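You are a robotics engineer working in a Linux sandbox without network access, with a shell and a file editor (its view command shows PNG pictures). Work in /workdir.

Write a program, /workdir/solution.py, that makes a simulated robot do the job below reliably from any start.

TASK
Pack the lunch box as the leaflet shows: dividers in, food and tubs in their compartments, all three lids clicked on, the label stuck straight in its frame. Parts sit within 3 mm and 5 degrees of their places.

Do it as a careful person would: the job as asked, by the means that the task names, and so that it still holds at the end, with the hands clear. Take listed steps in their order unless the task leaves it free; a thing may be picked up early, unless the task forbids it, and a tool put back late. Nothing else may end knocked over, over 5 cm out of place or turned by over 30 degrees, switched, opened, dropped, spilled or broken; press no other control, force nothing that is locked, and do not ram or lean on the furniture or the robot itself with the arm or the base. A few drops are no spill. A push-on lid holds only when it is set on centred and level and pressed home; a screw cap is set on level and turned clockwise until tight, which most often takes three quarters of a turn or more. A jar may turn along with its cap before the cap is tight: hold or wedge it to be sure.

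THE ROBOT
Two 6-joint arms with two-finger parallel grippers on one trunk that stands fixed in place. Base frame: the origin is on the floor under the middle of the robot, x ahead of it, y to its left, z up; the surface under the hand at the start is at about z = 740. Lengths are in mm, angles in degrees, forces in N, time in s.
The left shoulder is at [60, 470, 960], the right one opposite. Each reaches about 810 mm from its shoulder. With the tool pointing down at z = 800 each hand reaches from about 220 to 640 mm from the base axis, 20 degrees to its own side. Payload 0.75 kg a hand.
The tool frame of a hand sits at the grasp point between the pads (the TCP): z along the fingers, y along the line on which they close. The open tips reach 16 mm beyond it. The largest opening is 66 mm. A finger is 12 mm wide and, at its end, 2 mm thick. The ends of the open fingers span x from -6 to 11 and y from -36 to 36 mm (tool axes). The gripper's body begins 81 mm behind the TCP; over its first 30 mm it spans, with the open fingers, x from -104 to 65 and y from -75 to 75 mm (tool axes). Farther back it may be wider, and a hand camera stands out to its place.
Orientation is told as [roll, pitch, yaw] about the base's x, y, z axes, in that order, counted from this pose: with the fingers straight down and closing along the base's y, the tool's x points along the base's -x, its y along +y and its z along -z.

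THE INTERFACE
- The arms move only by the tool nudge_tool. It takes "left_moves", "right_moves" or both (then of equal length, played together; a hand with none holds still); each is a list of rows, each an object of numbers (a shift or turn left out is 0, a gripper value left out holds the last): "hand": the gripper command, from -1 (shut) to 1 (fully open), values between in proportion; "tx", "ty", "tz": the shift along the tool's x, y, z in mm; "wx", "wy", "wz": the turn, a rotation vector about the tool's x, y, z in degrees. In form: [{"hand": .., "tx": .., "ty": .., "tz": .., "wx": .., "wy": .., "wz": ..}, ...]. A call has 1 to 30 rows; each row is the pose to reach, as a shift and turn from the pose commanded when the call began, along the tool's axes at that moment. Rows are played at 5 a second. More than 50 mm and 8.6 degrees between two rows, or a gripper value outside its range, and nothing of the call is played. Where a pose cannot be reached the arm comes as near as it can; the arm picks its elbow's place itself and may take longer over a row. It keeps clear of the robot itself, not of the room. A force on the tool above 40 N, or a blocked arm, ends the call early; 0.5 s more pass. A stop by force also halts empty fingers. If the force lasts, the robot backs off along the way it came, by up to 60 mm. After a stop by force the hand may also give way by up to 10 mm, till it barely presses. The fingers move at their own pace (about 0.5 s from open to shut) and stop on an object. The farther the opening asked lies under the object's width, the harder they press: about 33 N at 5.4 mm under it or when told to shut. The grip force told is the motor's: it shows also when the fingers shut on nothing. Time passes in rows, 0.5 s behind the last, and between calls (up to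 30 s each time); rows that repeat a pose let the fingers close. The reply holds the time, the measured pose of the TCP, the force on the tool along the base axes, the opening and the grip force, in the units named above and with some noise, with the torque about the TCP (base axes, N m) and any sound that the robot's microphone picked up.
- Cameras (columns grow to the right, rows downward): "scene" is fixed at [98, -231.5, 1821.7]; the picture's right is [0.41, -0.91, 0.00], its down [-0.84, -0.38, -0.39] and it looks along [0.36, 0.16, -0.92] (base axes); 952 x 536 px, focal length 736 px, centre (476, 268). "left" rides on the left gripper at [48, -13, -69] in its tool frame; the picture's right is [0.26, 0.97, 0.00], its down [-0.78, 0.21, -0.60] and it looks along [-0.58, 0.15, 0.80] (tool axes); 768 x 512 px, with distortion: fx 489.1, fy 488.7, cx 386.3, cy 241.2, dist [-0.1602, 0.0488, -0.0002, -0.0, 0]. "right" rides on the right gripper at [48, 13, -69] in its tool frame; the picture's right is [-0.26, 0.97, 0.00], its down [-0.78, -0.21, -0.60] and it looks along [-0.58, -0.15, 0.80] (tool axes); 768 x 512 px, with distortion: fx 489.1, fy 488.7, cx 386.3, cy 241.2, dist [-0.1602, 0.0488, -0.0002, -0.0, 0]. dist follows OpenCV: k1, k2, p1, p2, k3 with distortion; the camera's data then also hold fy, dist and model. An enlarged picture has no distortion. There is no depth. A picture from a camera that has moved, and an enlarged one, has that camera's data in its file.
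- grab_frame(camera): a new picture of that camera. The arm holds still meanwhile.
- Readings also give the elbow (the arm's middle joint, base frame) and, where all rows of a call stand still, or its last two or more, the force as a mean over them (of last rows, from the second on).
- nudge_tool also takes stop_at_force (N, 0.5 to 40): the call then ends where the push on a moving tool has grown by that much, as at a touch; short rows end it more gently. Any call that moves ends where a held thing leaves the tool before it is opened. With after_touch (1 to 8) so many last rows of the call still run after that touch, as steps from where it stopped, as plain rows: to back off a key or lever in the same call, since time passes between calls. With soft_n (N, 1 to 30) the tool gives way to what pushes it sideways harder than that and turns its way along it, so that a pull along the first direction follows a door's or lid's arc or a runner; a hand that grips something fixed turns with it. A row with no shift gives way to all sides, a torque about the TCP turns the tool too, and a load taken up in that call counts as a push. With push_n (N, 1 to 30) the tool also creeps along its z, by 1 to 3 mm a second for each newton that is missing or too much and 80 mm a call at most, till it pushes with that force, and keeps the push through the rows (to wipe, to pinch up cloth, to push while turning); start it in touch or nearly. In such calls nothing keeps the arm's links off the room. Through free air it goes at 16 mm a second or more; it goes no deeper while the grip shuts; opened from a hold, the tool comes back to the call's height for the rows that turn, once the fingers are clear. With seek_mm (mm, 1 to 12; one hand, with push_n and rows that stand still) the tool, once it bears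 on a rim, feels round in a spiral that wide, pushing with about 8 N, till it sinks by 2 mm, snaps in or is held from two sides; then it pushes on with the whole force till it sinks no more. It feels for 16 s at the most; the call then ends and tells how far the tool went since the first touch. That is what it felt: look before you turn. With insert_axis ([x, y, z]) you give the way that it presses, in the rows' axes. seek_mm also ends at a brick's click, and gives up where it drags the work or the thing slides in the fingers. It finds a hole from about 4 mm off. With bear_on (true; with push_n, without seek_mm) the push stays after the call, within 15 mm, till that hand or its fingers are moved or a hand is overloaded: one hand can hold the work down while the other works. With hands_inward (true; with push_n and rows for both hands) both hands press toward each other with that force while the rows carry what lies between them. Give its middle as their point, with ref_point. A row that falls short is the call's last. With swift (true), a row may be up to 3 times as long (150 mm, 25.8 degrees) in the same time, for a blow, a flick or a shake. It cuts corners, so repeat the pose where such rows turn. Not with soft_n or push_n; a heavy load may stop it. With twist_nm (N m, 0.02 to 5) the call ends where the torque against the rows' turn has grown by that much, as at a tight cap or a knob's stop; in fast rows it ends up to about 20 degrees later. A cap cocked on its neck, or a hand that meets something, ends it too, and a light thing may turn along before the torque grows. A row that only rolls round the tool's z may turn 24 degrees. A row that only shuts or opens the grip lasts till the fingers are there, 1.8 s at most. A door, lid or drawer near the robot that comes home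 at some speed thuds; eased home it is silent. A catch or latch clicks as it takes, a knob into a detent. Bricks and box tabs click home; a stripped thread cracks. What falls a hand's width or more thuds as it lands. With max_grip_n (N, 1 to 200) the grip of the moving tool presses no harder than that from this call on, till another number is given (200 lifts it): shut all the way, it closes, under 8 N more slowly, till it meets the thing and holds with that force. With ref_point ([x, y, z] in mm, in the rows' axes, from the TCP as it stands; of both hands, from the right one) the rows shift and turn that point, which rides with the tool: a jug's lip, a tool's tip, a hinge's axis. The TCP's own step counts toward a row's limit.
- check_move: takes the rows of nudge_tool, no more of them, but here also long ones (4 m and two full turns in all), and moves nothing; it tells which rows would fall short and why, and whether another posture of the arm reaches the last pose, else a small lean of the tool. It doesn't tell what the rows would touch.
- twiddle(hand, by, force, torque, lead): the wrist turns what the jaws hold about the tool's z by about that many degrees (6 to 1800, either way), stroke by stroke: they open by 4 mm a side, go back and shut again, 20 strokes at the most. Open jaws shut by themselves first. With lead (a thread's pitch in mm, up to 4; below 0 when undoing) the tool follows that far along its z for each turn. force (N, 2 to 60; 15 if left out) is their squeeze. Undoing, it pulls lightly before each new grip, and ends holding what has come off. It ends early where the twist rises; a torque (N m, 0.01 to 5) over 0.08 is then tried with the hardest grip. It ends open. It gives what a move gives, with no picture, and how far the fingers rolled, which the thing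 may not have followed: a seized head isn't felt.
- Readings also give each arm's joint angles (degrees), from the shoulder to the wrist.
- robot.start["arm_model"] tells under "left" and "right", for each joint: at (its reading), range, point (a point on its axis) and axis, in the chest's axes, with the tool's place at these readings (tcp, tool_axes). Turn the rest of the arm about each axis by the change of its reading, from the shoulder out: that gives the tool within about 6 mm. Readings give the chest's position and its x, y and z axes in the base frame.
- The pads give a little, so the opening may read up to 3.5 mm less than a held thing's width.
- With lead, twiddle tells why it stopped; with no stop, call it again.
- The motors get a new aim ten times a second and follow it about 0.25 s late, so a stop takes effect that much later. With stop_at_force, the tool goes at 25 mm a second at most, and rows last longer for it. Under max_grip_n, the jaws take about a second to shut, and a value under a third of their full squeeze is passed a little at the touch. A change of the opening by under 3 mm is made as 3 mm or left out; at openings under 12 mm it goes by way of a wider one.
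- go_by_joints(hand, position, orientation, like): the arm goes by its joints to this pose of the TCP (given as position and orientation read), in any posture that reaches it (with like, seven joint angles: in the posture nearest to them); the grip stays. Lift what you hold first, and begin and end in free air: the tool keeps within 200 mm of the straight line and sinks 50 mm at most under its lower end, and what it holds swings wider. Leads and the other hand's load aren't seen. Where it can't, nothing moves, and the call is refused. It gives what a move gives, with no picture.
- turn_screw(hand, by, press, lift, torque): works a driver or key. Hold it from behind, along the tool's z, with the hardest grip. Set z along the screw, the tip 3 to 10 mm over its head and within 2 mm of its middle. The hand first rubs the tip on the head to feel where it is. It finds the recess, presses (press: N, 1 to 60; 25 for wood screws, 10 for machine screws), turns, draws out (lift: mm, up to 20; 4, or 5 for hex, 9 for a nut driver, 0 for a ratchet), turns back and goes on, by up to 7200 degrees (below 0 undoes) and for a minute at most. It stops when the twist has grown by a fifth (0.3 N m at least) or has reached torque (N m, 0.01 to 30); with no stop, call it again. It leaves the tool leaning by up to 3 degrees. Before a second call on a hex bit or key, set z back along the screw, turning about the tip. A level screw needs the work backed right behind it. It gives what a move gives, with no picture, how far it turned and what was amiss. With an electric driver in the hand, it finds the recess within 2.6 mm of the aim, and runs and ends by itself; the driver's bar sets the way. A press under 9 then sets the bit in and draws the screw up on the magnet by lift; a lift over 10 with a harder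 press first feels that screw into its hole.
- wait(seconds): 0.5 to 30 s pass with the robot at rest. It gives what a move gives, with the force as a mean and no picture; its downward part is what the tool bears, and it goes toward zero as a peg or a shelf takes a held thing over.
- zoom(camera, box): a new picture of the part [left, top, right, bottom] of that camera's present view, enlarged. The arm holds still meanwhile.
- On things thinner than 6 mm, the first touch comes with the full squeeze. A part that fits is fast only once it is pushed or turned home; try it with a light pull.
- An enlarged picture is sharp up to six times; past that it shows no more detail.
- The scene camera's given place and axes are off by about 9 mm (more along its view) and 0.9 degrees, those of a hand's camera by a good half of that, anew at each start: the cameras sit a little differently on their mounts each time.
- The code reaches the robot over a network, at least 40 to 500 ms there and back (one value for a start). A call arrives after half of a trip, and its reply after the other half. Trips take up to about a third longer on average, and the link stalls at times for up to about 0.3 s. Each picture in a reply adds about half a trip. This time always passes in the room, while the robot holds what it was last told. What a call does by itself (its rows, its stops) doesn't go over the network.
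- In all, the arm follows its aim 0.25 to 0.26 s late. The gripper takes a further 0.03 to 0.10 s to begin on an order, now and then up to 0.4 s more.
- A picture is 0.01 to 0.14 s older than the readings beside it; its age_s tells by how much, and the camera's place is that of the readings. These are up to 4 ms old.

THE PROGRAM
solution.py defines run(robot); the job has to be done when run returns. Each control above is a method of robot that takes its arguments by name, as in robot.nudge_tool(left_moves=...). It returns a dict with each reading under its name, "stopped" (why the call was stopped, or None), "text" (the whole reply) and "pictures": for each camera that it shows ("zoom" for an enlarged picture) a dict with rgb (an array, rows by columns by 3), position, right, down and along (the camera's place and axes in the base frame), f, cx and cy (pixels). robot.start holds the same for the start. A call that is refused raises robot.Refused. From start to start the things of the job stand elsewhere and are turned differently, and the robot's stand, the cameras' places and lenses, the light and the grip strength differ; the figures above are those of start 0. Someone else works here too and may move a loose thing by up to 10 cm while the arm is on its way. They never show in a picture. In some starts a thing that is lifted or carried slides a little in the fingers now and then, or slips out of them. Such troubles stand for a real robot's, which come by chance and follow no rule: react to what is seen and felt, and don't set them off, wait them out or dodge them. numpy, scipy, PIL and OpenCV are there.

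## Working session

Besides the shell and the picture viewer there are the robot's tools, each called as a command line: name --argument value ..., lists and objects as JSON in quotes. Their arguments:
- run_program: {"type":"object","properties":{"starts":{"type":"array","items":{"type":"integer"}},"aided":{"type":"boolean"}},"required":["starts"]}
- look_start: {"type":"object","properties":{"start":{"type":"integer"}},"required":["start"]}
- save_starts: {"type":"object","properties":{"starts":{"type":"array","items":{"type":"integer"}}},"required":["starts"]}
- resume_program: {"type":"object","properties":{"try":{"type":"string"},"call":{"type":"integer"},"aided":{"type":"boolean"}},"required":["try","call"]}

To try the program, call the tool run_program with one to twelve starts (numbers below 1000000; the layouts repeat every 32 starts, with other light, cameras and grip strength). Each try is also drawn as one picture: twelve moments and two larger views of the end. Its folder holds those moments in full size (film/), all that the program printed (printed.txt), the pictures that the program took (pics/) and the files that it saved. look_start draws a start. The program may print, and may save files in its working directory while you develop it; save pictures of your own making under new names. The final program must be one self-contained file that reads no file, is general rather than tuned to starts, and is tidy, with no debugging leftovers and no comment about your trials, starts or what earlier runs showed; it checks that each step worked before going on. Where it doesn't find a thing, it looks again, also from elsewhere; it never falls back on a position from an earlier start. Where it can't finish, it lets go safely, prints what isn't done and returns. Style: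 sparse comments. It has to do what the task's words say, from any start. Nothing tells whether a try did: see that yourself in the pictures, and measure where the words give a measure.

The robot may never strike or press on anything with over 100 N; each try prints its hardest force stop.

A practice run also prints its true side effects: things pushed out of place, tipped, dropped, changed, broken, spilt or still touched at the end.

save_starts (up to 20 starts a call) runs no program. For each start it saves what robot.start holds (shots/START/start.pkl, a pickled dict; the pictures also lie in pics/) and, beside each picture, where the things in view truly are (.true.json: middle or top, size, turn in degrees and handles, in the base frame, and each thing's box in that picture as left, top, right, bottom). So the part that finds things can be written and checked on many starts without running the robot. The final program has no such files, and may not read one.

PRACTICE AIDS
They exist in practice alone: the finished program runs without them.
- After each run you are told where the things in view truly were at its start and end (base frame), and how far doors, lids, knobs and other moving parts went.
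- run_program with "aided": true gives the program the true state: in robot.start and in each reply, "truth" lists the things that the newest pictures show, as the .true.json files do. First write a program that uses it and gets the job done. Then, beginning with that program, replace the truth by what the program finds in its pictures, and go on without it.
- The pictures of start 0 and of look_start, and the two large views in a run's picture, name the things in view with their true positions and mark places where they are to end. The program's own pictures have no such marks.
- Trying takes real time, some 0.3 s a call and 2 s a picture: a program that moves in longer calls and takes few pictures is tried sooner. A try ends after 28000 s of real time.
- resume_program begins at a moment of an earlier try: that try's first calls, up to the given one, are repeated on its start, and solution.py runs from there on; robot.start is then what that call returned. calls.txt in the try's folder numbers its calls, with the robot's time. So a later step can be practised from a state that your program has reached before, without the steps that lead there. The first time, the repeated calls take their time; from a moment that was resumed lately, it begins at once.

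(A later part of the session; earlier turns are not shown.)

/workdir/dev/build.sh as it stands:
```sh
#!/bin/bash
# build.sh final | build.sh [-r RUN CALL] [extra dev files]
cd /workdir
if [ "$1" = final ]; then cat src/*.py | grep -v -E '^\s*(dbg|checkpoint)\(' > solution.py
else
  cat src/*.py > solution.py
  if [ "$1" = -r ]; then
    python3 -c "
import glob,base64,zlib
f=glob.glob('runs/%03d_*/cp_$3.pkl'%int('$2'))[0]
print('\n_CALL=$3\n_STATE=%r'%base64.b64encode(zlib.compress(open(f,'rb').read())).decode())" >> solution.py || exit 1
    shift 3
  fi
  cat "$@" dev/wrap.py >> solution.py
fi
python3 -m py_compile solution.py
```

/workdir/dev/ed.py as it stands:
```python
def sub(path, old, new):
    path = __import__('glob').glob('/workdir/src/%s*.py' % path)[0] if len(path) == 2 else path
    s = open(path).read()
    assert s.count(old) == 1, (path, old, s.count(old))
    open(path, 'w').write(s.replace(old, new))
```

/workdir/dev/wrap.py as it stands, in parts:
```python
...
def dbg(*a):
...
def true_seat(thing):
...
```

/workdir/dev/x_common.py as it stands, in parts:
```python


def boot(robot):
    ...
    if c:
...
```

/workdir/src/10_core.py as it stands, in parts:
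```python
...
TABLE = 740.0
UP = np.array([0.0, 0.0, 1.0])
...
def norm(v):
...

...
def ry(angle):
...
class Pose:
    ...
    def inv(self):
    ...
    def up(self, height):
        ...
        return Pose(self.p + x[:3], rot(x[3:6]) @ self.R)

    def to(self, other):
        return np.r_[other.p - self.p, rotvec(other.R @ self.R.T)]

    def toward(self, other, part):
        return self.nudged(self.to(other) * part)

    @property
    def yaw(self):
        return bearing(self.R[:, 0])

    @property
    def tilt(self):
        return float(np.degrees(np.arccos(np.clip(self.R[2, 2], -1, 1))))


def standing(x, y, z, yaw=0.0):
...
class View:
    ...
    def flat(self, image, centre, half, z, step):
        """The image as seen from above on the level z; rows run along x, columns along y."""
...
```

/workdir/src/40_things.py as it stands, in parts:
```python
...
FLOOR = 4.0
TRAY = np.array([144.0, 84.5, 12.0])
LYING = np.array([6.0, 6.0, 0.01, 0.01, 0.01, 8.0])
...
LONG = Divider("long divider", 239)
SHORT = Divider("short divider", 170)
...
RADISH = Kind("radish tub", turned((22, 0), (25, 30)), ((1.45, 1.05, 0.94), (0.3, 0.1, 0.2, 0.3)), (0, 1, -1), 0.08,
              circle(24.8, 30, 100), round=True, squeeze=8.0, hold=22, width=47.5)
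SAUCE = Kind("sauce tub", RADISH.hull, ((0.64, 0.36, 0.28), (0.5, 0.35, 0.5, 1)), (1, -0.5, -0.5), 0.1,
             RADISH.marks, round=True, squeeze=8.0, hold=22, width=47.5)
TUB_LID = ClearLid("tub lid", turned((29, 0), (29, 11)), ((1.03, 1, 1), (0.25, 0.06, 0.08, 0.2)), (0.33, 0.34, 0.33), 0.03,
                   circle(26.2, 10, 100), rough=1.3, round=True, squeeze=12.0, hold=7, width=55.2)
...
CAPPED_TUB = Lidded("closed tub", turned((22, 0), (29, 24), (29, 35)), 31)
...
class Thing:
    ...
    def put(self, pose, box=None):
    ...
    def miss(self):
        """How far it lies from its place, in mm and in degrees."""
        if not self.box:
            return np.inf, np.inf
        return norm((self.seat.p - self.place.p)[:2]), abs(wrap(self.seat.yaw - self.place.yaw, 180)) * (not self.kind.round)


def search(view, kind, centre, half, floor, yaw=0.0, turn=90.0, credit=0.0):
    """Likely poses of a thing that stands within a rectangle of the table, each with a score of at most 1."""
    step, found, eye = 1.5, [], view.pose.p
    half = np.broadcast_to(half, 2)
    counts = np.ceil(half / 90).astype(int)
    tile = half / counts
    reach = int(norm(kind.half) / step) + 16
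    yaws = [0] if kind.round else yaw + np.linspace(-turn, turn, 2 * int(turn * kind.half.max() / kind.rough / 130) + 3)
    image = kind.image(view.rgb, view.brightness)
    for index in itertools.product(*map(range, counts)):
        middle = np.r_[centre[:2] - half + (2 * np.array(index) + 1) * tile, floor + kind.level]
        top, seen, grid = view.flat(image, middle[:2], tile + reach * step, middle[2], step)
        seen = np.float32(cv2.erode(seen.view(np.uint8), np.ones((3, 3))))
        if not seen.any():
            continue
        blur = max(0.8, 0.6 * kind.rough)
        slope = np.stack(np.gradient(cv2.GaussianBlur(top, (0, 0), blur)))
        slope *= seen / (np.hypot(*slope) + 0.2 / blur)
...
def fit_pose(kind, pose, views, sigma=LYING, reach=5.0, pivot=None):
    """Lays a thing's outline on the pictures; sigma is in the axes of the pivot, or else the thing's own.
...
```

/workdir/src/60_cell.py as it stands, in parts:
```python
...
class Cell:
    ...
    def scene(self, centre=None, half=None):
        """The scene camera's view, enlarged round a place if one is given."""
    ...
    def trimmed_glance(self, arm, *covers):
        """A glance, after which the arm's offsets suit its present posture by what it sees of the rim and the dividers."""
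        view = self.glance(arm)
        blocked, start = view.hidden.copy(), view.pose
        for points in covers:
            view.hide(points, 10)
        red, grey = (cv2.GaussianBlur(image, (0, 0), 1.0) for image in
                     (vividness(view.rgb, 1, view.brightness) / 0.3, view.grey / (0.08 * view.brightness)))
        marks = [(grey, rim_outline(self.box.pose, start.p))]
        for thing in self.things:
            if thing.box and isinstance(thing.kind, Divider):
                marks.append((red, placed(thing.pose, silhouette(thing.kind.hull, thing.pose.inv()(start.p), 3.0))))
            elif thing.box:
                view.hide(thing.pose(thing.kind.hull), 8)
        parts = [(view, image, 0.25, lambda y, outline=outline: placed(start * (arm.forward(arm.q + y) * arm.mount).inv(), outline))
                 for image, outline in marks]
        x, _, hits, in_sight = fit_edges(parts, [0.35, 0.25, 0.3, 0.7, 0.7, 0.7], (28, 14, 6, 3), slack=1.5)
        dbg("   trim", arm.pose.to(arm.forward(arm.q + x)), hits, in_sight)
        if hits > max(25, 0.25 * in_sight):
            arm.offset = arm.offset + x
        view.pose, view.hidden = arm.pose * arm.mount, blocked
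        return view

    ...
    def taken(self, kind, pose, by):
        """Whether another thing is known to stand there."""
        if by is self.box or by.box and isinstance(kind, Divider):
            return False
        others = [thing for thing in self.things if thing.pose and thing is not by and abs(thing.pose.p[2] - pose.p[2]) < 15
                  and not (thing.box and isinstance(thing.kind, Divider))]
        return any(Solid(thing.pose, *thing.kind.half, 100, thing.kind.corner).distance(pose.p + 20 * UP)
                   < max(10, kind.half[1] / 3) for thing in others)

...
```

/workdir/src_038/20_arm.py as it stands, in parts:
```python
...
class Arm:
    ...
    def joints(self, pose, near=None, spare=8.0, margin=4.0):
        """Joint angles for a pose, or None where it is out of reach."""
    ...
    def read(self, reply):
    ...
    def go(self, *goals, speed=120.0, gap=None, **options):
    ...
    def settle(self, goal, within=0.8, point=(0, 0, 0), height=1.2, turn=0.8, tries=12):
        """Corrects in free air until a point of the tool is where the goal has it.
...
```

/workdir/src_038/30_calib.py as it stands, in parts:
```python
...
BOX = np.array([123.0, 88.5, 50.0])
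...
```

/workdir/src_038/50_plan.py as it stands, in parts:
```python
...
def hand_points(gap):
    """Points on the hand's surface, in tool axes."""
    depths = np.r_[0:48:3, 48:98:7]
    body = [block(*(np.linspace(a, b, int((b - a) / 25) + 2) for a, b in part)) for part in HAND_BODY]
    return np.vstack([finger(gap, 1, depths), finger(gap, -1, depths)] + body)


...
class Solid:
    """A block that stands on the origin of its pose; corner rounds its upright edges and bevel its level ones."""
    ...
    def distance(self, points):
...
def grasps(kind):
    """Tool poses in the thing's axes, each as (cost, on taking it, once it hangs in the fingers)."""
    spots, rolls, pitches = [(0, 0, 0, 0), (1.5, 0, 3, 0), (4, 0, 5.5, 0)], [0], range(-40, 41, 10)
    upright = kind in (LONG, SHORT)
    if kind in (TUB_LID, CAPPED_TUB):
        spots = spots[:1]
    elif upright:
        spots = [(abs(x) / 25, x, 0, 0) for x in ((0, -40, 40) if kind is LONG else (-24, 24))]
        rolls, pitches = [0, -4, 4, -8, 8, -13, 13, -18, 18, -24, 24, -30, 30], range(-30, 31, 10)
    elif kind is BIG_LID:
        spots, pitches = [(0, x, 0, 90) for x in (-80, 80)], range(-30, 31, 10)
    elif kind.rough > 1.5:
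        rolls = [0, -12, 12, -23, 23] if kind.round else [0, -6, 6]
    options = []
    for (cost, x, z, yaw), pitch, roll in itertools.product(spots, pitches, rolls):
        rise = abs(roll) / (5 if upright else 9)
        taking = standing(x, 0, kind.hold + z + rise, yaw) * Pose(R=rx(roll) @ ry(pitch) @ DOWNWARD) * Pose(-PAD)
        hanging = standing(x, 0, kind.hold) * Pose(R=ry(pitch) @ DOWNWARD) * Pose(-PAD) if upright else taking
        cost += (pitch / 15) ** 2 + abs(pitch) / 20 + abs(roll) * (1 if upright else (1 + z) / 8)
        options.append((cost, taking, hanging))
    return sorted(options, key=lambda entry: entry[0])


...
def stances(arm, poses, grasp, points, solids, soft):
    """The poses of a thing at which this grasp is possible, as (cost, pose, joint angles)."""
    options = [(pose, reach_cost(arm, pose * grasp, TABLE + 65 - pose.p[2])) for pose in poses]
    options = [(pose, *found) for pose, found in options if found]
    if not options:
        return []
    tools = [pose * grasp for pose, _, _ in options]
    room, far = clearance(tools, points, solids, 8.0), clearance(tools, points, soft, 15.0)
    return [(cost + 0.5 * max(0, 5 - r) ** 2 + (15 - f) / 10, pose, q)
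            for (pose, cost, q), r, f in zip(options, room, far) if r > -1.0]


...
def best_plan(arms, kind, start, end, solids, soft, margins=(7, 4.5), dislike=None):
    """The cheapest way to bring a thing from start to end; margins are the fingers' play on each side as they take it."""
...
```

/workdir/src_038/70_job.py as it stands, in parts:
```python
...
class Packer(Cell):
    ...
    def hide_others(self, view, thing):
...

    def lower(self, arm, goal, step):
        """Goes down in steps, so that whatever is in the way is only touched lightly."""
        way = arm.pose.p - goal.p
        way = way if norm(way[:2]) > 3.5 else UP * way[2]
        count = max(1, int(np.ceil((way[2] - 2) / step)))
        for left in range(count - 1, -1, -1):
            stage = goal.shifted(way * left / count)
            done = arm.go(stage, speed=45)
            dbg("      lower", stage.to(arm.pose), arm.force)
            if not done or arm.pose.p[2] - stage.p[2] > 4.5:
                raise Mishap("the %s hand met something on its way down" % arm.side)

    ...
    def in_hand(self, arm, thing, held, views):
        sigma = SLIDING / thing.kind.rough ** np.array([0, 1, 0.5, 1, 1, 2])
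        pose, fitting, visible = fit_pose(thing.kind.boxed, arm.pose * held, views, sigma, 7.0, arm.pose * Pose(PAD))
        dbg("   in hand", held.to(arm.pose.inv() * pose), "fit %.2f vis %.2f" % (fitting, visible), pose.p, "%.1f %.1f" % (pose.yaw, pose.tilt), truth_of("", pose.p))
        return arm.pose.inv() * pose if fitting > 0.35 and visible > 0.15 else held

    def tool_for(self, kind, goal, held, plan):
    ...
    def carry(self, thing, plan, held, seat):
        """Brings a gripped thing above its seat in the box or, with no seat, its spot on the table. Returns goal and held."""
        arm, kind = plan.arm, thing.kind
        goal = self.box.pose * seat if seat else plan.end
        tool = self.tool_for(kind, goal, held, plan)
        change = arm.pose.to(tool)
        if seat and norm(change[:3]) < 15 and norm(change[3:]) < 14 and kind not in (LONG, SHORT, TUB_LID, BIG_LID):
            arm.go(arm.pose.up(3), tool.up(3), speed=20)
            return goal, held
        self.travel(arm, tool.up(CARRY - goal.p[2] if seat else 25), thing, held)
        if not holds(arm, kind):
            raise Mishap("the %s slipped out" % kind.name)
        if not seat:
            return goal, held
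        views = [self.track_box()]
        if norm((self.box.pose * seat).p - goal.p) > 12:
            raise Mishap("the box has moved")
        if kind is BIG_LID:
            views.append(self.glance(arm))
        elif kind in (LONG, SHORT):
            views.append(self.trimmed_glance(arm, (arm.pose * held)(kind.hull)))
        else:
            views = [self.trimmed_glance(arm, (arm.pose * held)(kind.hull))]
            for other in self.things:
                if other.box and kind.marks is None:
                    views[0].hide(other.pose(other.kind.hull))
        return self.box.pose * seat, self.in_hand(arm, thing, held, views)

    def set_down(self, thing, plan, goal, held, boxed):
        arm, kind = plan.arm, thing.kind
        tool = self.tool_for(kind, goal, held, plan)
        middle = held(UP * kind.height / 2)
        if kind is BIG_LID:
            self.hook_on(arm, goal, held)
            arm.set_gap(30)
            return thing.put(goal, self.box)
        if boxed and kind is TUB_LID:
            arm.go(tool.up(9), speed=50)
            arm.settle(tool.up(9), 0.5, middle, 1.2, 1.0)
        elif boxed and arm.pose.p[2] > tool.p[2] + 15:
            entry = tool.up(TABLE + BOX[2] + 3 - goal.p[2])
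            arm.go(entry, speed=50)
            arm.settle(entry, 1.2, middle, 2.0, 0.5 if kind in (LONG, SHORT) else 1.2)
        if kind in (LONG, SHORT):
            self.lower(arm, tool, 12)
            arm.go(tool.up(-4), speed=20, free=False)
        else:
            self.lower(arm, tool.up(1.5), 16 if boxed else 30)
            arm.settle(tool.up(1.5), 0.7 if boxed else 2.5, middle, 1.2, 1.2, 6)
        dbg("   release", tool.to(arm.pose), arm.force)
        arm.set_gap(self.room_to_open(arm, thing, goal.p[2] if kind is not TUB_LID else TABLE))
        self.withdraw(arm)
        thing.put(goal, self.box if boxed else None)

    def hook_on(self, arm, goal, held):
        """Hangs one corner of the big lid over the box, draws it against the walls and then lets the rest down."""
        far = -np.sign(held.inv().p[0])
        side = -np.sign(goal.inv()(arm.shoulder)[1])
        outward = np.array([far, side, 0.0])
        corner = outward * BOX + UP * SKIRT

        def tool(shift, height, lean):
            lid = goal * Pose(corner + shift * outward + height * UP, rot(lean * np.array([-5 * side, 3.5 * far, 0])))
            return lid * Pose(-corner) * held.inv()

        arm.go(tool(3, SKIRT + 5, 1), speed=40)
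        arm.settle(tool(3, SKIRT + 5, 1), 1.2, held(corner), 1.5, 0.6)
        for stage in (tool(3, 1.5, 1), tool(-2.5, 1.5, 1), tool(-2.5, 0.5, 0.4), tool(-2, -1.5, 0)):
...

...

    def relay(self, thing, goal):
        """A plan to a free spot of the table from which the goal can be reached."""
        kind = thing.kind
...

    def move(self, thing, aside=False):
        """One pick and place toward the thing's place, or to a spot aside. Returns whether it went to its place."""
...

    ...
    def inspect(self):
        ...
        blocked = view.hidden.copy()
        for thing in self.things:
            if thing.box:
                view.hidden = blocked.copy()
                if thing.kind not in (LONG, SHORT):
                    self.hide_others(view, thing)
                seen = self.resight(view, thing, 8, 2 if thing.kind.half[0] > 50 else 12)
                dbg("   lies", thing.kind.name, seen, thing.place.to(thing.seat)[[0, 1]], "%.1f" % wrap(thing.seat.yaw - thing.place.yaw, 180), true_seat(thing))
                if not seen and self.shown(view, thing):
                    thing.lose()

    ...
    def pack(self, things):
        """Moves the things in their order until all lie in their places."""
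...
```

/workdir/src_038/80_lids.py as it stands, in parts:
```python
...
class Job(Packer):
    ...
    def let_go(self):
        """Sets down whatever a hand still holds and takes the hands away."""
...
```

```bash
cd /workdir; python3 - <<'E'
exec(open('dev/ed.py').read())
sub('50','depths = np.r_[0:48:3, 48:98:7]','depths = np.r_[0:48:1.5, 48:98:7]')
sub('50','if r > -1.0]','if r > -0.7]')
sub('50','''    if kind in (TUB_LID, CAPPED_TUB):
        spots = spots[:1]
    elif upright:''','''    if kind in (TUB_LID, CAPPED_TUB, RADISH, SAUCE):
        spots, pitches = spots[:1 if kind.rough > 1 else 3], [*pitches, -35, 35, -45, 45]
    elif upright:''')
sub('50','''        rise = abs(roll) / (5 if upright else 9)
''','''        rise = abs(roll) / (5 if upright else 9) + min(abs(pitch) / 14, 2.1) * (kind is TUB_LID)
''')
sub('70','''        for index in''','') if 0 else 0
s=open('src/70_job.py').read()
a=s.index("    def relay(self"); b=s.index("    def move(self")
s=s[:a]+'''    def free_room(self, thing):
        """Points of the table, and how far each is from anything but this thing."""
        view = self.scene((400, 0), (210, 260))
        top, seen, grid = view.flat(view.rgb, (400, 0), (210, 260), TABLE, 2.0)
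        level = top.mean(2)
        plain = seen & (np.ptp(top, axis=2) < 0.14 * level) & (np.abs(np.log(level / cv2.medianBlur(level, 5))) < 0.05)
        plain &= np.abs(np.log(level / view.brightness)) < 0.3
        plain[:3] = plain[-3:] = plain[:, :3] = plain[:, -3:] = False
        room = 2.0 * cv2.distanceTransform(cv2.medianBlur(plain.view(np.uint8), 3), cv2.DIST_L2, 5)
        for solid in self.solids(thing) + ([Solid(self.tray, *TRAY)] if self.tray else []):
            room = np.minimum(room, solid.distance(grid + 3 * UP))
        return grid, room

    def relay(self, thing, goal):
        """The cost of going by way of a free spot of the table, and the plan to that spot."""
        kind, solids, best = thing.kind, self.solids(thing), None
        grid, room = self.free_room(thing)
        reach = np.array([np.linalg.norm((grid - arm.shoulder)[..., :2], axis=-1) for arm in self.arms])
        distances = [norm((thing.pose.p - arm.shoulder)[:2]) for arm in self.arms]
        # The best spots are in easy reach of both hands; a far thing may first have to be drawn nearer to one.
        wishes = [(np.abs(reach.max(0) - 560), False)] * 4
        if min(distances) > 640:
            wishes += [(np.abs(reach[np.argmin(distances)] - 590), True)] * 3
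        cramped = 3 * np.maximum(kind.half[0] + 30 - room, 0) + 1e4 * (room < kind.half[1] + 7)
        for unease, nearer in wishes:
            index = np.unravel_index((unease + cramped).argmin(), room.shape)
            if cramped[index] >= 1e4 or best and best[0] < 8:
                break
            for yaw in (0,) if kind.round else (0, 45, 90, 135):
                spot = standing(*grid[index], yaw)
                if Solid(spot, *kind.half, 10, kind.corner).distance(grid[room < 1] + UP).min(initial=9) < 6:
                    continue
                second = best_plan(self.arms, kind, spot, goal, solids, self.leaflet)
                rest = second.cost if second else 12 if nearer and unease[index] < 30 else None
                first = rest is not None and best_plan(self.arms, kind, thing.pose, spot, solids, self.leaflet)
                if first and (not best or first.cost + rest < best[0]):
                    best = (first.cost + rest, first)
            cramped[np.linalg.norm(grid - grid[index], axis=-1) < 30] = 2e4
        return best

'''+s[b:]
open('src/70_job.py','w').write(s)

sub('70','''    def lower(self, arm, goal, step):''','''    def lower(self, arm, goal, step, lag=4.5):''')
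sub('70','''stage.p[2] > 4.5:''','''stage.p[2] > lag:''')
sub('70','''        if boxed and kind is TUB_LID:
            arm.go(tool.up(9), speed=50)''','''        if kind in (LONG, SHORT):
            self.slot_in(arm, kind, goal, held)
        elif boxed and kind is TUB_LID:
            arm.go(tool.up(9), speed=50)''')
sub('70','''            arm.settle(entry, 1.2, middle, 2.0, 0.5 if kind in (LONG, SHORT) else 1.2)
        if kind in (LONG, SHORT):
            self.lower(arm, tool, 12)
            arm.go(tool.up(-4), speed=20, free=False)
        else:
''','''            arm.settle(entry, 1.2, middle, 2.0, 1.2)
        if kind not in (LONG, SHORT):
''')
sub('70','''    def hook_on(self''','''    def slot_in(self, arm, kind, goal, held):
        """Dips one end of a divider between its guides, sets it against that wall, and then lets the other end in."""
        def tool(end, shift, first, second):
            slope = np.degrees(np.arcsin((second - first) / (2 * kind.half[0])))
            return goal * Pose([end * shift, 0, BOX[2] - FLOOR + (first + second) / 2], ry(end * slope)) * held.inv()

        def spare(end):
            q = arm.joints(tool(end, 4, -11, 8), arm.q, 0.5, 0.0)
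            return -np.inf if q is None else min(np.abs(q - arm.limits.T).min(), abs(q[4]))

        end = max((1, -1), key=spare)
        arm.go(tool(end, -3.5, 7, 26), speed=50)
        arm.settle(tool(end, -3.5, 7, 26), 1.0, held([end * kind.half[0], 0, 0]), 2.0, 0.5)
        for stage in ((-3.5, -11, 8), (3, -11, 8), (4, -11, -11)):
            arm.go(tool(end, *stage), speed=20, free=False)
            dbg("      slot", end, tool(end, *stage).to(arm.pose), arm.force)
        seated = (goal * Pose([end * 3, 0, 0]) * held.inv())
        self.lower(arm, seated, 18, 7.5)
        arm.go(seated.up(-5), speed=20, free=False)

    def hook_on(self''')
sub('70','''        return arm.pose.inv() * pose if fitting > 0.35 and visible > 0.15 else held
''','''        if thing.kind in (LONG, SHORT):
            # Seen nearly edge-on, a divider shows no more than whether it has slid far.
            slid = np.linalg.norm(pose(thing.kind.hull) - (arm.pose * held)(thing.kind.hull), axis=1).max()
            return arm.pose.inv() * pose if fitting > 0.8 and visible > 0.05 and slid > 8 else held
        return arm.pose.inv() * pose if fitting > 0.35 and visible > 0.15 else held
''')
sub('70','''        for thing in self.things:
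            if thing.box:
                view.hidden = blocked.copy()
                if thing.kind not in (LONG, SHORT):
                    self.hide_others(view, thing)
''','''        for thing in self.things:
            view.hidden = blocked.copy()
            if thing.slotted:
                pose, fitting, _ = fit_pose(thing.kind, self.box.pose * thing.place, [view], LYING * [0, 0.1, 1, 1, 1, 0.01] + 0.01, 1.5)
                thing.put(pose if fitting > 0.7 else thing.pose, self.box)
                dbg("   lies", thing.kind.name, "%.2f" % fitting, thing.place.to(thing.seat)[[0, 1]], true_seat(thing))
            elif thing.box:
                self.hide_others(view, thing)
''')
sub('40','''    @property
    def look(self):''','''    @property
    def slotted(self):
        return bool(self.box) and isinstance(self.kind, Divider)

    @property
    def look(self):''')
sub('40','''        if not self.box:
            return np.inf, np.inf
''','''        if not self.box or self.slotted:
            return (0, 0) if self.box else (np.inf, np.inf)
''')
sub('60','''            if thing.box and isinstance(thing.kind, Divider):
                marks''','''            if thing.slotted:
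                marks''')
sub('60','''        if by is self.box or by.box and isinstance(kind, Divider):
            return False
        others = [thing for thing in self.things if thing.pose and thing is not by and abs(thing.pose.p[2] - pose.p[2]) < 15
                  and not (thing.box and isinstance(thing.kind, Divider))]
        return any(''','''        others = [thing for thing in self.things
                  if thing.pose and thing is not by and not thing.slotted and abs(thing.pose.p[2] - pose.p[2]) < 15]
        return by is not self.box and any(''')
E
grep -n "def set_down" -A32 src/70_job.py; time python3 dev/t_plan.py 5 10 31 | cut -c1-170
```

```text
138:    def set_down(self, thing, plan, goal, held, boxed):
139-        arm, kind = plan.arm, thing.kind
140-        tool = self.tool_for(kind, goal, held, plan)
141-        middle = held(UP * kind.height / 2)
142-        if kind is BIG_LID:
143-            self.hook_on(arm, goal, held)
144-            arm.set_gap(30)
145-            return thing.put(goal, self.box)
146-        if kind in (LONG, SHORT):
147-            self.slot_in(arm, kind, goal, held)
148-        elif boxed and kind is TUB_LID:
149-            arm.go(tool.up(9), speed=50)
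150-            arm.settle(tool.up(9), 0.5, middle, 1.2, 1.0)
151-        elif boxed and arm.pose.p[2] > tool.p[2] + 15:
152-            entry = tool.up(TABLE + BOX[2] + 3 - goal.p[2])
153-            arm.go(entry, speed=50)
154-            arm.settle(entry, 1.2, middle, 2.0, 1.2)
155-        if kind not in (LONG, SHORT):
156-            self.lower(arm, tool.up(1.5), 16 if boxed else 30)
157-            arm.settle(tool.up(1.5), 0.7 if boxed else 2.5, middle, 1.2, 1.2, 6)
158-        dbg("   release", tool.to(arm.pose), arm.force)
159-        arm.set_gap(self.room_to_open(arm, thing, goal.p[2] if kind is not TUB_LID else TABLE))
160-        self.withdraw(arm)
161-        thing.put(goal, self.box if boxed else None)
162-
163-    def slot_in(self, arm, kind, goal, held):
164-        """Dips one end of a divider between its guides, sets it against that wall, and then lets the other end in."""
165-        def tool(end, shift, first, second):
166-            slope = np.degrees(np.arcsin((second - first) / (2 * kind.half[0])))
167-            return goal * Pose([end * shift, 0, BOX[2] - FLOOR + (first + second) / 2], ry(end * slope)) * held.inv()
168-
169-        def spare(end):
170-            q = arm.joints(tool(end, 4, -11, 8), arm.q, 0.5, 0.0)
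start 5 [ 299. -238.  740.] -85.0
  long divider  0.0s  | direct right cost  0.3 lean  0 roll   0 h 28 room 30.0 | from mid right cost  0.5 lean  0 roll   0 h 28 room 30.0
  short divider 0.0s  | direct right cost  1.7 lean  0 roll   0 h 28 room 13.4 | from mid right cost  1.2 lean  0 roll   0 h 28 room 13.4
  short divider 0.0s  | direct right cost  1.6 lean  0 roll   0 h 28 room 13.4 | from mid right cost  1.1 lean  0 roll   0 h 28 room 13.4
  croquette     0.4s  | direct none                                              | from mid right cost 14.1 lean 10 roll   0 h 20 room 1.0
  rib           0.3s  | direct right cost 14.6 lean 20 roll   0 h 17 room 1.6 | from mid right cost  5.3 lean 10 roll   0 h 17 room 2.9
  chicken bite  2.9s  | direct none                                              | from mid right cost 18.9 lean 25 roll -23 h 17 room 0.6
  chicken bite  2.4s  | direct right cost 21.9 lean 23 roll  23 h 17 room 0.8 | from mid right cost 12.4 lean 25 roll -23 h 17 room 1.2
  chicken bite  0.6s  | direct right cost  4.7 lean 10 roll   0 h 17 room 2.5 | from mid right cost  1.6 lean  0 roll   0 h 14 room 2.4
  rice roll     0.3s  | direct right cost  3.9 lean  0 roll   0 h 15 room 2.5 | from mid right cost  2.5 lean  0 roll   0 h 15 room 2.5
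  rice roll     0.2s  | direct right cost  1.4 lean  0 roll   0 h 15 room 2.5 | from mid right cost  1.8 lean  0 roll   0 h 15 room 2.5
  radish tub    0.6s  | direct none                                              | from mid right cost  1.9 lean  0 roll   0 h 25 room 3.6
  sauce tub     0.5s  | direct none                                              | from mid right cost  1.9 lean  0 roll   0 h 25 room 3.6
  regrasp croquette      | r 21.7 gap+2.5 roll  -6 h20 | r 12.6 gap+2.5 roll   0 h20 | r 17.9 gap+2.5 roll   0 h20 | r 12.6 gap+2.5 roll   0 h20
  regrasp rib            | r  8.2 gap+2.5 roll  -6 h18 | r  3.6 gap+2.5 roll   0 h17 | r  5.6 gap+2.5 roll   0 h17 | r  3.6 gap+2.5 roll   0 h17
  regrasp chicken bite   | none | none | none | none
  regrasp chicken bite   | none | r 45.2 gap+2.5 roll -12 h18 | r 50.9 gap+4.0 roll  12 h21 | r 45.1 gap+2.5 roll  12 h18
  regrasp chicken bite   | r  4.7 gap+2.5 roll   0 h17 | r 11.7 gap+2.5 roll   0 h20 | r  4.7 gap+2.5 roll   0 h17 | r  6.6 gap+2.5 roll   0 h17
  regrasp rice roll      | r  5.9 gap+2.5 roll   0 h18 | r  9.9 gap+2.5 roll   0 h20 | r  5.9 gap+2.5 roll   0 h18 | r 12.8 gap+2.5 roll   0 h20
  regrasp rice roll      | r  4.8 gap+2.5 roll   0 h18 | r  8.7 gap+2.5 roll   0 h20 | r  4.8 gap+2.5 roll   0 h18 | r 11.6 gap+2.5 roll   0 h20
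  regrasp radish tub     | r  4.8 gap+2.5 roll   0 h25 | r  7.5 gap+2.5 roll   0 h28 | r  5.2 gap+2.5 roll   0 h25 | r  7.8 gap+2.5 roll   0 h28
  regrasp sauce tub      | r  4.8 gap+2.5 roll   0 h25 | r  7.6 gap+2.5 roll   0 h28 | r  5.2 gap+2.5 roll   0 h25 | r  7.6 gap+2.5 roll   0 h28
start 10 [297. -54. 740.] -83.0
  long divider  0.1s  | direct right cost  2.0 lean 10 roll   0 h 28 room 30.0 | from mid left  cost  2.7 lean  0 roll   0 h 28 room 30.0
  short divider 0.0s  | direct right cost  1.8 lean  0 roll   0 h 28 room 11.4 | from mid left  cost  2.1 lean  0 roll   0 h 28 room 13.4
  short divider 0.2s  | direct right cost  2.0 lean  0 roll   0 h 28 room 11.4 | from mid right cost 14.5 lean 30 roll   0 h 28 room 2.6
  croquette     0.4s  | direct left  cost  6.3 lean  0 roll   0 h 17 room 1.1 | from mid left  cost 17.4 lean 10 roll   0 h 20 room 1.0
  rib           0.4s  | direct left  cost  4.9 lean 10 roll   0 h 17 room 3.3 | from mid left  cost 11.6 lean 10 roll   0 h 17 room 2.9
  chicken bite  3.6s  | direct left  cost 33.3 lean 30 roll  23 h 20 room 0.6 | from mid right cost 14.0 lean 25 roll -23 h 17 room 1.8
  chicken bite  3.7s  | direct left  cost 27.0 lean 41 roll  12 h 15 room 0.8 | from mid right cost 19.9 lean 25 roll -23 h 17 room 0.8
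  chicken bite  3.8s  | direct none                                              | from mid right cost 15.7 lean 20 roll   0 h 20 room 1.9
  rice roll     0.3s  | direct left  cost  1.9 lean  0 roll   0 h 15 room 2.5 | from mid left  cost  2.1 lean  0 roll   0 h 15 room 2.5
  rice roll     0.3s  | direct left  cost  1.6 lean  0 roll   0 h 15 room 2.5 | from mid left  cost  2.1 lean  0 roll   0 h 15 room 2.5
  radish tub    0.4s  | direct left  cost  3.4 lean  0 roll   0 h 25 room 3.6 | from mid left  cost  3.6 lean  0 roll   0 h 25 room 3.6
  sauce tub     1.2s  | direct left  cost 13.1 lean 20 roll   0 h 27 room 1.3 | from mid left  cost 12.9 lean 20 roll   0 h 27 room 1.3
  regrasp croquette      | l 21.7 gap+2.5 roll   6 h20 | l 12.6 gap+2.5 roll   0 h20 | l 17.9 gap+2.5 roll   0 h20 | l 12.6 gap+2.5 roll   0 h20
  regrasp rib            | r  8.2 gap+2.5 roll  -6 h18 | r  3.6 gap+2.5 roll   0 h17 | r  5.5 gap+2.5 roll   0 h17 | r  3.6 gap+2.5 roll   0 h17
  regrasp chicken bite   | none | none | r 47.2 gap+4.0 roll -12 h21 | none
  regrasp chicken bite   | none | r 43.8 gap+2.5 roll -12 h18 | r 50.1 gap+4.0 roll  12 h21 | r 42.9 gap+2.5 roll  12 h18
  regrasp chicken bite   | r  4.8 gap+2.5 roll   0 h17 | r 11.7 gap+2.5 roll   0 h20 | r  4.8 gap+2.5 roll   0 h17 | r  6.6 gap+2.5 roll   0 h17
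  regrasp rice roll      | l  5.3 gap+2.5 roll   0 h18 | l  9.2 gap+2.5 roll   0 h20 | l  7.8 gap+4.0 roll   0 h18 | l 12.2 gap+2.5 roll   0 h20
  regrasp rice roll      | l  4.9 gap+2.5 roll   0 h18 | l  8.8 gap+2.5 roll   0 h20 | l  4.9 gap+2.5 roll   0 h18 | l 11.7 gap+2.5 roll   0 h20
  regrasp radish tub     | r  5.0 gap+2.5 roll   0 h25 | r  7.7 gap+2.5 roll   0 h28 | r  5.8 gap+2.5 roll   0 h25 | r  7.5 gap+4.0 roll   0 h27
  regrasp sauce tub      | r  4.8 gap+2.5 roll   0 h25 | r  7.6 gap+2.5 roll   0 h28 | r  5.2 gap+2.5 roll   0 h25 | r  7.6 gap+2.5 roll   0 h28
start 31 [313. -39. 740.] -91.0
  long divider  0.4s  | direct right cost 13.3 lean 30 roll   0 h 28 room 30.0 | from mid left  cost  2.3 lean  0 roll   0 h 28 room 30.0
  short divider 0.1s  | direct right cost  6.0 lean 10 roll   0 h 28 room 14.4 | from mid left  cost  1.6 lean  0 roll   0 h 28 room 11.4
  short divider 0.2s  | direct right cost  8.1 lean 20 roll   0 h 28 room 15.6 | from mid left  cost  8.7 lean 10 roll   0 h 28 room 14.4
  croquette     0.2s  | direct left  cost  6.2 lean  0 roll   0 h 17 room 1.1 | from mid left  cost  7.3 lean  0 roll   0 h 20 room 2.2
  rib           0.2s  | direct left  cost  4.8 lean 10 roll   0 h 17 room 3.3 | from mid left  cost  7.5 lean  0 roll   0 h 14 room 3.3
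  chicken bite  3.7s  | direct left  cost 33.1 lean 30 roll  23 h 20 room 0.6 | from mid right cost 17.8 lean 25 roll -23 h 17 room 1.8
  chicken bite  4.1s  | direct left  cost 26.2 lean 32 roll -12 h 15 room -0.1 | from mid right cost 23.7 lean 25 roll -23 h 17 room 0.8
  chicken bite  3.9s  | direct left  cost 41.7 lean 16 roll  12 h 21 room -1.0 | from mid right cost 17.4 lean 20 roll   0 h 20 room 1.9
  rice roll     0.2s  | direct left  cost  1.5 lean  0 roll   0 h 15 room 2.5 | from mid left  cost  1.9 lean  0 roll   0 h 15 room 2.5
  rice roll     0.3s  | direct left  cost  2.3 lean  0 roll   0 h 15 room 2.5 | from mid left  cost  1.9 lean  0 roll   0 h 15 room 2.5
  radish tub    0.4s  | direct left  cost  2.8 lean  0 roll   0 h 25 room 3.6 | from mid left  cost  2.8 lean  0 roll   0 h 25 room 3.6
  sauce tub     1.1s  | direct left  cost 11.7 lean 10 roll   0 h 25 room 2.3 | from mid left  cost 12.0 lean 10 roll   0 h 25 room 2.3
  regrasp croquette      | l 21.7 gap+2.5 roll   6 h20 | l 12.6 gap+2.5 roll   0 h19 | l 17.9 gap+2.5 roll   0 h19 | l 12.6 gap+2.5 roll   0 h19
  regrasp rib            | r  8.2 gap+2.5 roll  -6 h18 | r  3.6 gap+2.5 roll   0 h17 | r  5.5 gap+2.5 roll   0 h17 | r  3.6 gap+2.5 roll   0 h17
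  regrasp chicken bite   | none | none | r 47.3 gap+4.0 roll -12 h21 | none
  regrasp chicken bite   | none | r 43.6 gap+2.5 roll -12 h18 | r 50.3 gap+4.0 roll  12 h21 | r 42.9 gap+2.5 roll  12 h18
  regrasp chicken bite   | r  4.8 gap+2.5 roll   0 h17 | r 11.7 gap+2.5 roll   0 h19 | r  4.8 gap+2.5 roll   0 h17 | r  6.7 gap+2.5 roll   0 h17
  regrasp rice roll      | l  4.8 gap+2.5 roll   0 h18 | l  8.7 gap+2.5 roll   0 h20 | l  4.8 gap+2.5 roll   0 h18 | l 11.7 gap+2.5 roll   0 h20
  regrasp rice roll      | l  4.8 gap+2.5 roll   0 h18 | l  8.7 gap+2.5 roll   0 h20 | l  4.8 gap+2.5 roll   0 h18 | l 11.6 gap+2.5 roll   0 h20
  regrasp radish tub     | r  4.8 gap+2.5 roll   0 h25 | r  7.5 gap+2.5 roll   0 h27 | r  5.2 gap+2.5 roll   0 h25 | r  7.4 gap+4.0 roll   0 h27
  regrasp sauce tub      | r  4.8 gap+2.5 roll   0 h25 | r  7.6 gap+2.5 roll   0 h27 | r  5.2 gap+2.5 roll   0 h25 | r  7.6 gap+2.5 roll   0 h27
real	2m27.657s
user	2m26.780s
sys	0m0.111s
```

```bash
cd /workdir; cat > dev/x_div.py <<'E'


_slot = Packer.slot_in
def _bad(self, arm, kind, goal, held):
    rng = np.random.default_rng(int(abs(goal.p[0]) * 100))
    e = rng.choice([-1, 1], 3) * [3.5, 0.7, 2.5]
    dbg('   inject', e)
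    _slot(self, arm, kind, goal, held * Pose(e))
Packer.slot_in = _bad
def run(robot):
    c = boot(robot)
    try:
        c.pack(c.things[:3]); print('DONE')
    except (Failed, robot.Refused) as reason:
        print('FAILED', reason); _tb.print_exc(file=_sys.stdout); c.let_go()
E
dev/build.sh dev/x_common.py dev/x_div.py
```

```text
(no output)
```

run_program --starts '[46,17,18,21,26]' --aided true

```text
start 46: the program ran to its end; ended at 390 s after 182 calls; force stops 0; side effects: none; picture: runs/040_start46/film.png
truly, at the start (base frame, mm): cream lunch box middle [418.0, -158.0, 765.0], turned -4.0 degrees; long divider middle [667.0, -200.0, 766.0], turned -89.0 degrees; short divider middle [597.0, -201.0, 766.0], turned -89.0 degrees; short divider middle [632.0, -200.0, 766.0], turned -89.0 degrees; small croquette middle [400.0, 307.0, 759.0], turned -90.0 degrees; glazed rib middle [400.0, 208.0, 758.0], turned -90.0 degrees; rice roll slice middle [399.0, 112.0, 755.0], turned -90.0 degrees; rice roll slice middle [323.0, 113.0, 755.0], turned -90.0 degrees; chicken bite middle [322.0, 312.0, 758.0], turned -90.0 degrees; chicken bite middle [322.0, 245.0, 758.0], turned -90.0 degrees; chicken bite middle [322.0, 178.0, 758.0], turned -90.0 degrees; radish tub middle [530.0, 116.0, 755.0], turned -122.0 degrees; sauce tub middle [526.0, 212.0, 755.0], turned -103.0 degrees; lunch box label middle [606.0, -472.0, 815.0], turned -56.0 degrees; round tub lid middle [477.0, -8.0, 745.0], turned 10.0 degrees; round tub lid middle [696.0, 220.0, 745.0], turned 168.0 degrees
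truly, at the end (base frame, mm): cream lunch box middle [426.0, -137.0, 765.0], turned -6.0 degrees; long divider middle [426.0, -137.0, 764.0], turned -6.0 degrees; short divider middle [466.0, -139.0, 786.0], turned -96.0 degrees; short divider middle [385.0, -132.0, 764.0], turned -96.0 degrees; small croquette middle [400.0, 307.0, 759.0], turned -90.0 degrees; glazed rib middle [400.0, 208.0, 758.0], turned -90.0 degrees; rice roll slice middle [399.0, 112.0, 755.0], turned -90.0 degrees; rice roll slice middle [323.0, 113.0, 755.0], turned -90.0 degrees; chicken bite middle [322.0, 312.0, 758.0], turned -90.0 degrees; chicken bite middle [322.0, 245.0, 758.0], turned -90.0 degrees; chicken bite middle [322.0, 178.0, 758.0], turned -90.0 degrees; radish tub middle [530.0, 116.0, 755.0], turned -122.0 degrees; sauce tub middle [526.0, 212.0, 755.0], turned -103.0 degrees; lunch box label middle [606.0, -472.0, 815.0], turned -56.0 degrees; round tub lid middle [477.0, -8.0, 745.0], turned 10.0 degrees; round tub lid middle [696.0, 220.0, 745.0], turned 168.0 degrees

start 17: the program ran to its end; ended at 387 s after 165 calls; force stops 0; side effects: none; picture: runs/040_start17/film.png
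truly, at the start (base frame, mm): cream lunch box middle [382.0, -129.0, 765.0], turned -91.0 degrees; long divider middle [598.0, -148.0, 766.0], turned -81.0 degrees; short divider middle [529.0, -158.0, 766.0], turned -81.0 degrees; short divider middle [563.0, -153.0, 766.0], turned -81.0 degrees; small croquette middle [340.0, 263.0, 759.0], turned -87.0 degrees; glazed rib middle [345.0, 164.0, 758.0], turned -87.0 degrees; rice roll slice middle [350.0, 69.0, 755.0], turned -87.0 degrees; rice roll slice middle [274.0, 65.0, 755.0], turned -87.0 degrees; chicken bite middle [262.0, 264.0, 758.0], turned -87.0 degrees; chicken bite middle [266.0, 197.0, 758.0], turned -87.0 degrees; chicken bite middle [269.0, 130.0, 758.0], turned -87.0 degrees; radish tub middle [529.0, 55.0, 755.0], turned -131.0 degrees; sauce tub middle [459.0, 216.0, 755.0], turned 56.0 degrees; lunch box label middle [506.0, -368.0, 815.0], turned -100.0 degrees; round tub lid middle [621.0, 29.0, 745.0], turned -6.0 degrees; round tub lid middle [694.0, 167.0, 745.0], turned 11.0 degrees
truly, at the end (base frame, mm): cream lunch box middle [394.0, -133.0, 765.0], turned -88.0 degrees; long divider middle [394.0, -134.0, 764.0], turned -88.0 degrees; short divider middle [527.0, -159.0, 766.0], turned -81.0 degrees; short divider middle [398.0, -93.0, 787.0], turned 3.0 degrees; small croquette middle [340.0, 263.0, 759.0], turned -87.0 degrees; glazed rib middle [345.0, 164.0, 758.0], turned -87.0 degrees; rice roll slice middle [350.0, 69.0, 755.0], turned -87.0 degrees; rice roll slice middle [274.0, 65.0, 755.0], turned -87.0 degrees; chicken bite middle [262.0, 264.0, 758.0], turned -87.0 degrees; chicken bite middle [266.0, 197.0, 758.0], turned -87.0 degrees; chicken bite middle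 [269.0, 130.0, 758.0], turned -87.0 degrees; radish tub middle [529.0, 55.0, 755.0], turned -131.0 degrees; sauce tub middle [459.0, 216.0, 755.0], turned 56.0 degrees; lunch box label middle [506.0, -368.0, 815.0], turned -100.0 degrees; round tub lid middle [621.0, 29.0, 745.0], turned -6.0 degrees; round tub lid middle [694.0, 167.0, 745.0], turned 11.0 degrees

start 18: the program ran to its end; ended at 286 s after 151 calls; force stops 0; side effects: none; picture: runs/040_start18/film.png
truly, at the start (base frame, mm): cream lunch box middle [456.0, -185.0, 765.0], turned -89.0 degrees; long divider middle [674.0, -223.0, 766.0], turned -94.0 degrees; short divider middle [604.0, -218.0, 766.0], turned -94.0 degrees; short divider middle [639.0, -221.0, 766.0], turned -94.0 degrees; small croquette middle [403.0, 230.0, 759.0], turned -91.0 degrees; glazed rib middle [403.0, 130.0, 758.0], turned -91.0 degrees; rice roll slice middle [401.0, 35.0, 755.0], turned -91.0 degrees; rice roll slice middle [325.0, 36.0, 755.0], turned -91.0 degrees; chicken bite middle [326.0, 235.0, 758.0], turned -91.0 degrees; chicken bite middle [325.0, 168.0, 758.0], turned -91.0 degrees; chicken bite middle [324.0, 101.0, 758.0], turned -91.0 degrees; radish tub middle [523.0, -4.0, 755.0], turned 65.0 degrees; sauce tub middle [581.0, 90.0, 755.0], turned 64.0 degrees; lunch box label middle [601.0, -449.0, 815.0], turned -91.0 degrees; round tub lid middle [631.0, -43.0, 745.0], turned -2.0 degrees; round tub lid middle [647.0, 285.0, 745.0], turned -33.0 degrees
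truly, at the end (base frame, mm): cream lunch box middle [465.0, -179.0, 765.0], turned -90.0 degrees; long divider middle [465.0, -177.0, 787.0], turned -90.0 degrees; short divider middle [603.0, -218.0, 766.0], turned -94.0 degrees; short divider middle [638.0, -221.0, 766.0], turned -94.0 degrees; small croquette middle [403.0, 230.0, 759.0], turned -91.0 degrees; glazed rib middle [403.0, 130.0, 758.0], turned -91.0 degrees; rice roll slice middle [401.0, 35.0, 755.0], turned -91.0 degrees; rice roll slice middle [325.0, 36.0, 755.0], turned -91.0 degrees; chicken bite middle [326.0, 235.0, 758.0], turned -91.0 degrees; chicken bite middle [325.0, 168.0, 758.0], turned -91.0 degrees; chicken bite middle [324.0, 101.0, 758.0], turned -91.0 degrees; radish tub middle [523.0, -4.0, 755.0], turned 65.0 degrees; sauce tub middle [581.0, 90.0, 755.0], turned 64.0 degrees; lunch box label middle [601.0, -449.0, 815.0], turned -91.0 degrees; round tub lid middle [631.0, -43.0, 745.0], turned -2.0 degrees; round tub lid middle [647.0, 285.0, 745.0], turned -33.0 degrees

start 21: the program ran to its end; ended at 260 s after 131 calls; force stops 0; side effects: none; picture: runs/040_start21/film.png
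truly, at the start (base frame, mm): cream lunch box middle [371.0, -240.0, 765.0], turned -174.0 degrees; long divider middle [615.0, -265.0, 766.0], turned -91.0 degrees; short divider middle [545.0, -264.0, 766.0], turned -91.0 degrees; short divider middle [580.0, -265.0, 766.0], turned -91.0 degrees; small croquette middle [340.0, 223.0, 759.0], turned -87.0 degrees; glazed rib middle [346.0, 124.0, 758.0], turned -87.0 degrees; rice roll slice middle [351.0, 28.0, 755.0], turned -87.0 degrees; rice roll slice middle [276.0, 24.0, 755.0], turned -87.0 degrees; chicken bite middle [262.0, 223.0, 758.0], turned -87.0 degrees; chicken bite middle [266.0, 156.0, 758.0], turned -87.0 degrees; chicken bite middle [270.0, 89.0, 758.0], turned -87.0 degrees; radish tub middle [468.0, -76.0, 755.0], turned 165.0 degrees; sauce tub middle [525.0, 219.0, 755.0], turned -106.0 degrees; lunch box label middle [578.0, -523.0, 815.0], turned -122.0 degrees; round tub lid middle [595.0, -12.0, 745.0], turned -165.0 degrees; round tub lid middle [605.0, 97.0, 745.0], turned -150.0 degrees
truly, at the end (base frame, mm): cream lunch box middle [368.0, -233.0, 765.0], turned -175.0 degrees; long divider middle [368.0, -234.0, 764.0], turned 5.0 degrees; short divider middle [408.0, -230.0, 764.0], turned -85.0 degrees; short divider middle [327.0, -238.0, 764.0], turned -85.0 degrees; small croquette middle [340.0, 223.0, 759.0], turned -87.0 degrees; glazed rib middle [346.0, 124.0, 758.0], turned -87.0 degrees; rice roll slice middle [351.0, 28.0, 755.0], turned -87.0 degrees; rice roll slice middle [276.0, 24.0, 755.0], turned -87.0 degrees; chicken bite middle [262.0, 223.0, 758.0], turned -87.0 degrees; chicken bite middle [266.0, 156.0, 758.0], turned -87.0 degrees; chicken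 bite middle [270.0, 89.0, 758.0], turned -87.0 degrees; radish tub middle [468.0, -76.0, 755.0], turned 165.0 degrees; sauce tub middle [525.0, 219.0, 755.0], turned -106.0 degrees; lunch box label middle [578.0, -523.0, 815.0], turned -122.0 degrees; round tub lid middle [595.0, -12.0, 745.0], turned -165.0 degrees; round tub lid middle [605.0, 97.0, 745.0], turned -150.0 degrees

start 26: the program ran to its end; ended at 359 s after 161 calls; force stops 0; side effects: none; picture: runs/040_start26/film.png
truly, at the start (base frame, mm): cream lunch box middle [409.0, -237.0, 765.0], turned -106.0 degrees; long divider middle [668.0, -211.0, 766.0], turned -92.0 degrees; short divider middle [598.0, -209.0, 766.0], turned -92.0 degrees; short divider middle [633.0, -210.0, 766.0], turned -92.0 degrees; small croquette middle [407.0, 163.0, 759.0], turned -93.0 degrees; glazed rib middle [402.0, 64.0, 758.0], turned -93.0 degrees; rice roll slice middle [397.0, -31.0, 755.0], turned -93.0 degrees; rice roll slice middle [321.0, -28.0, 755.0], turned -93.0 degrees; chicken bite middle [330.0, 172.0, 758.0], turned -93.0 degrees; chicken bite middle [326.0, 105.0, 758.0], turned -93.0 degrees; chicken bite middle [323.0, 38.0, 758.0], turned -93.0 degrees; radish tub middle [529.0, 96.0, 755.0], turned 155.0 degrees; sauce tub middle [554.0, -38.0, 755.0], turned 152.0 degrees; lunch box label middle [647.0, -523.0, 815.0], turned -106.0 degrees; round tub lid middle [638.0, 55.0, 745.0], turned -33.0 degrees; round tub lid middle [634.0, 159.0, 745.0], turned -80.0 degrees
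truly, at the end (base frame, mm): cream lunch box middle [399.0, -231.0, 765.0], turned -107.0 degrees; long divider middle [399.0, -231.0, 764.0], turned -107.0 degrees; short divider middle [411.0, -193.0, 764.0], turned -17.0 degrees; short divider middle [387.0, -270.0, 764.0], turned -17.0 degrees; small croquette middle [407.0, 163.0, 759.0], turned -93.0 degrees; glazed rib middle [402.0, 64.0, 758.0], turned -93.0 degrees; rice roll slice middle [397.0, -31.0, 755.0], turned -93.0 degrees; rice roll slice middle [321.0, -28.0, 755.0], turned -93.0 degrees; chicken bite middle [330.0, 172.0, 758.0], turned -93.0 degrees; chicken bite middle [326.0, 105.0, 758.0], turned -93.0 degrees; chicken bite middle [323.0, 38.0, 758.0], turned -93.0 degrees; radish tub middle [529.0, 96.0, 755.0], turned 155.0 degrees; sauce tub middle [554.0, -38.0, 755.0], turned 152.0 degrees; lunch box label middle [647.0, -523.0, 815.0], turned -106.0 degrees; round tub lid middle [638.0, 55.0, 745.0], turned -33.0 degrees; round tub lid middle [634.0, 159.0, 745.0], turned -80.0 degrees
```

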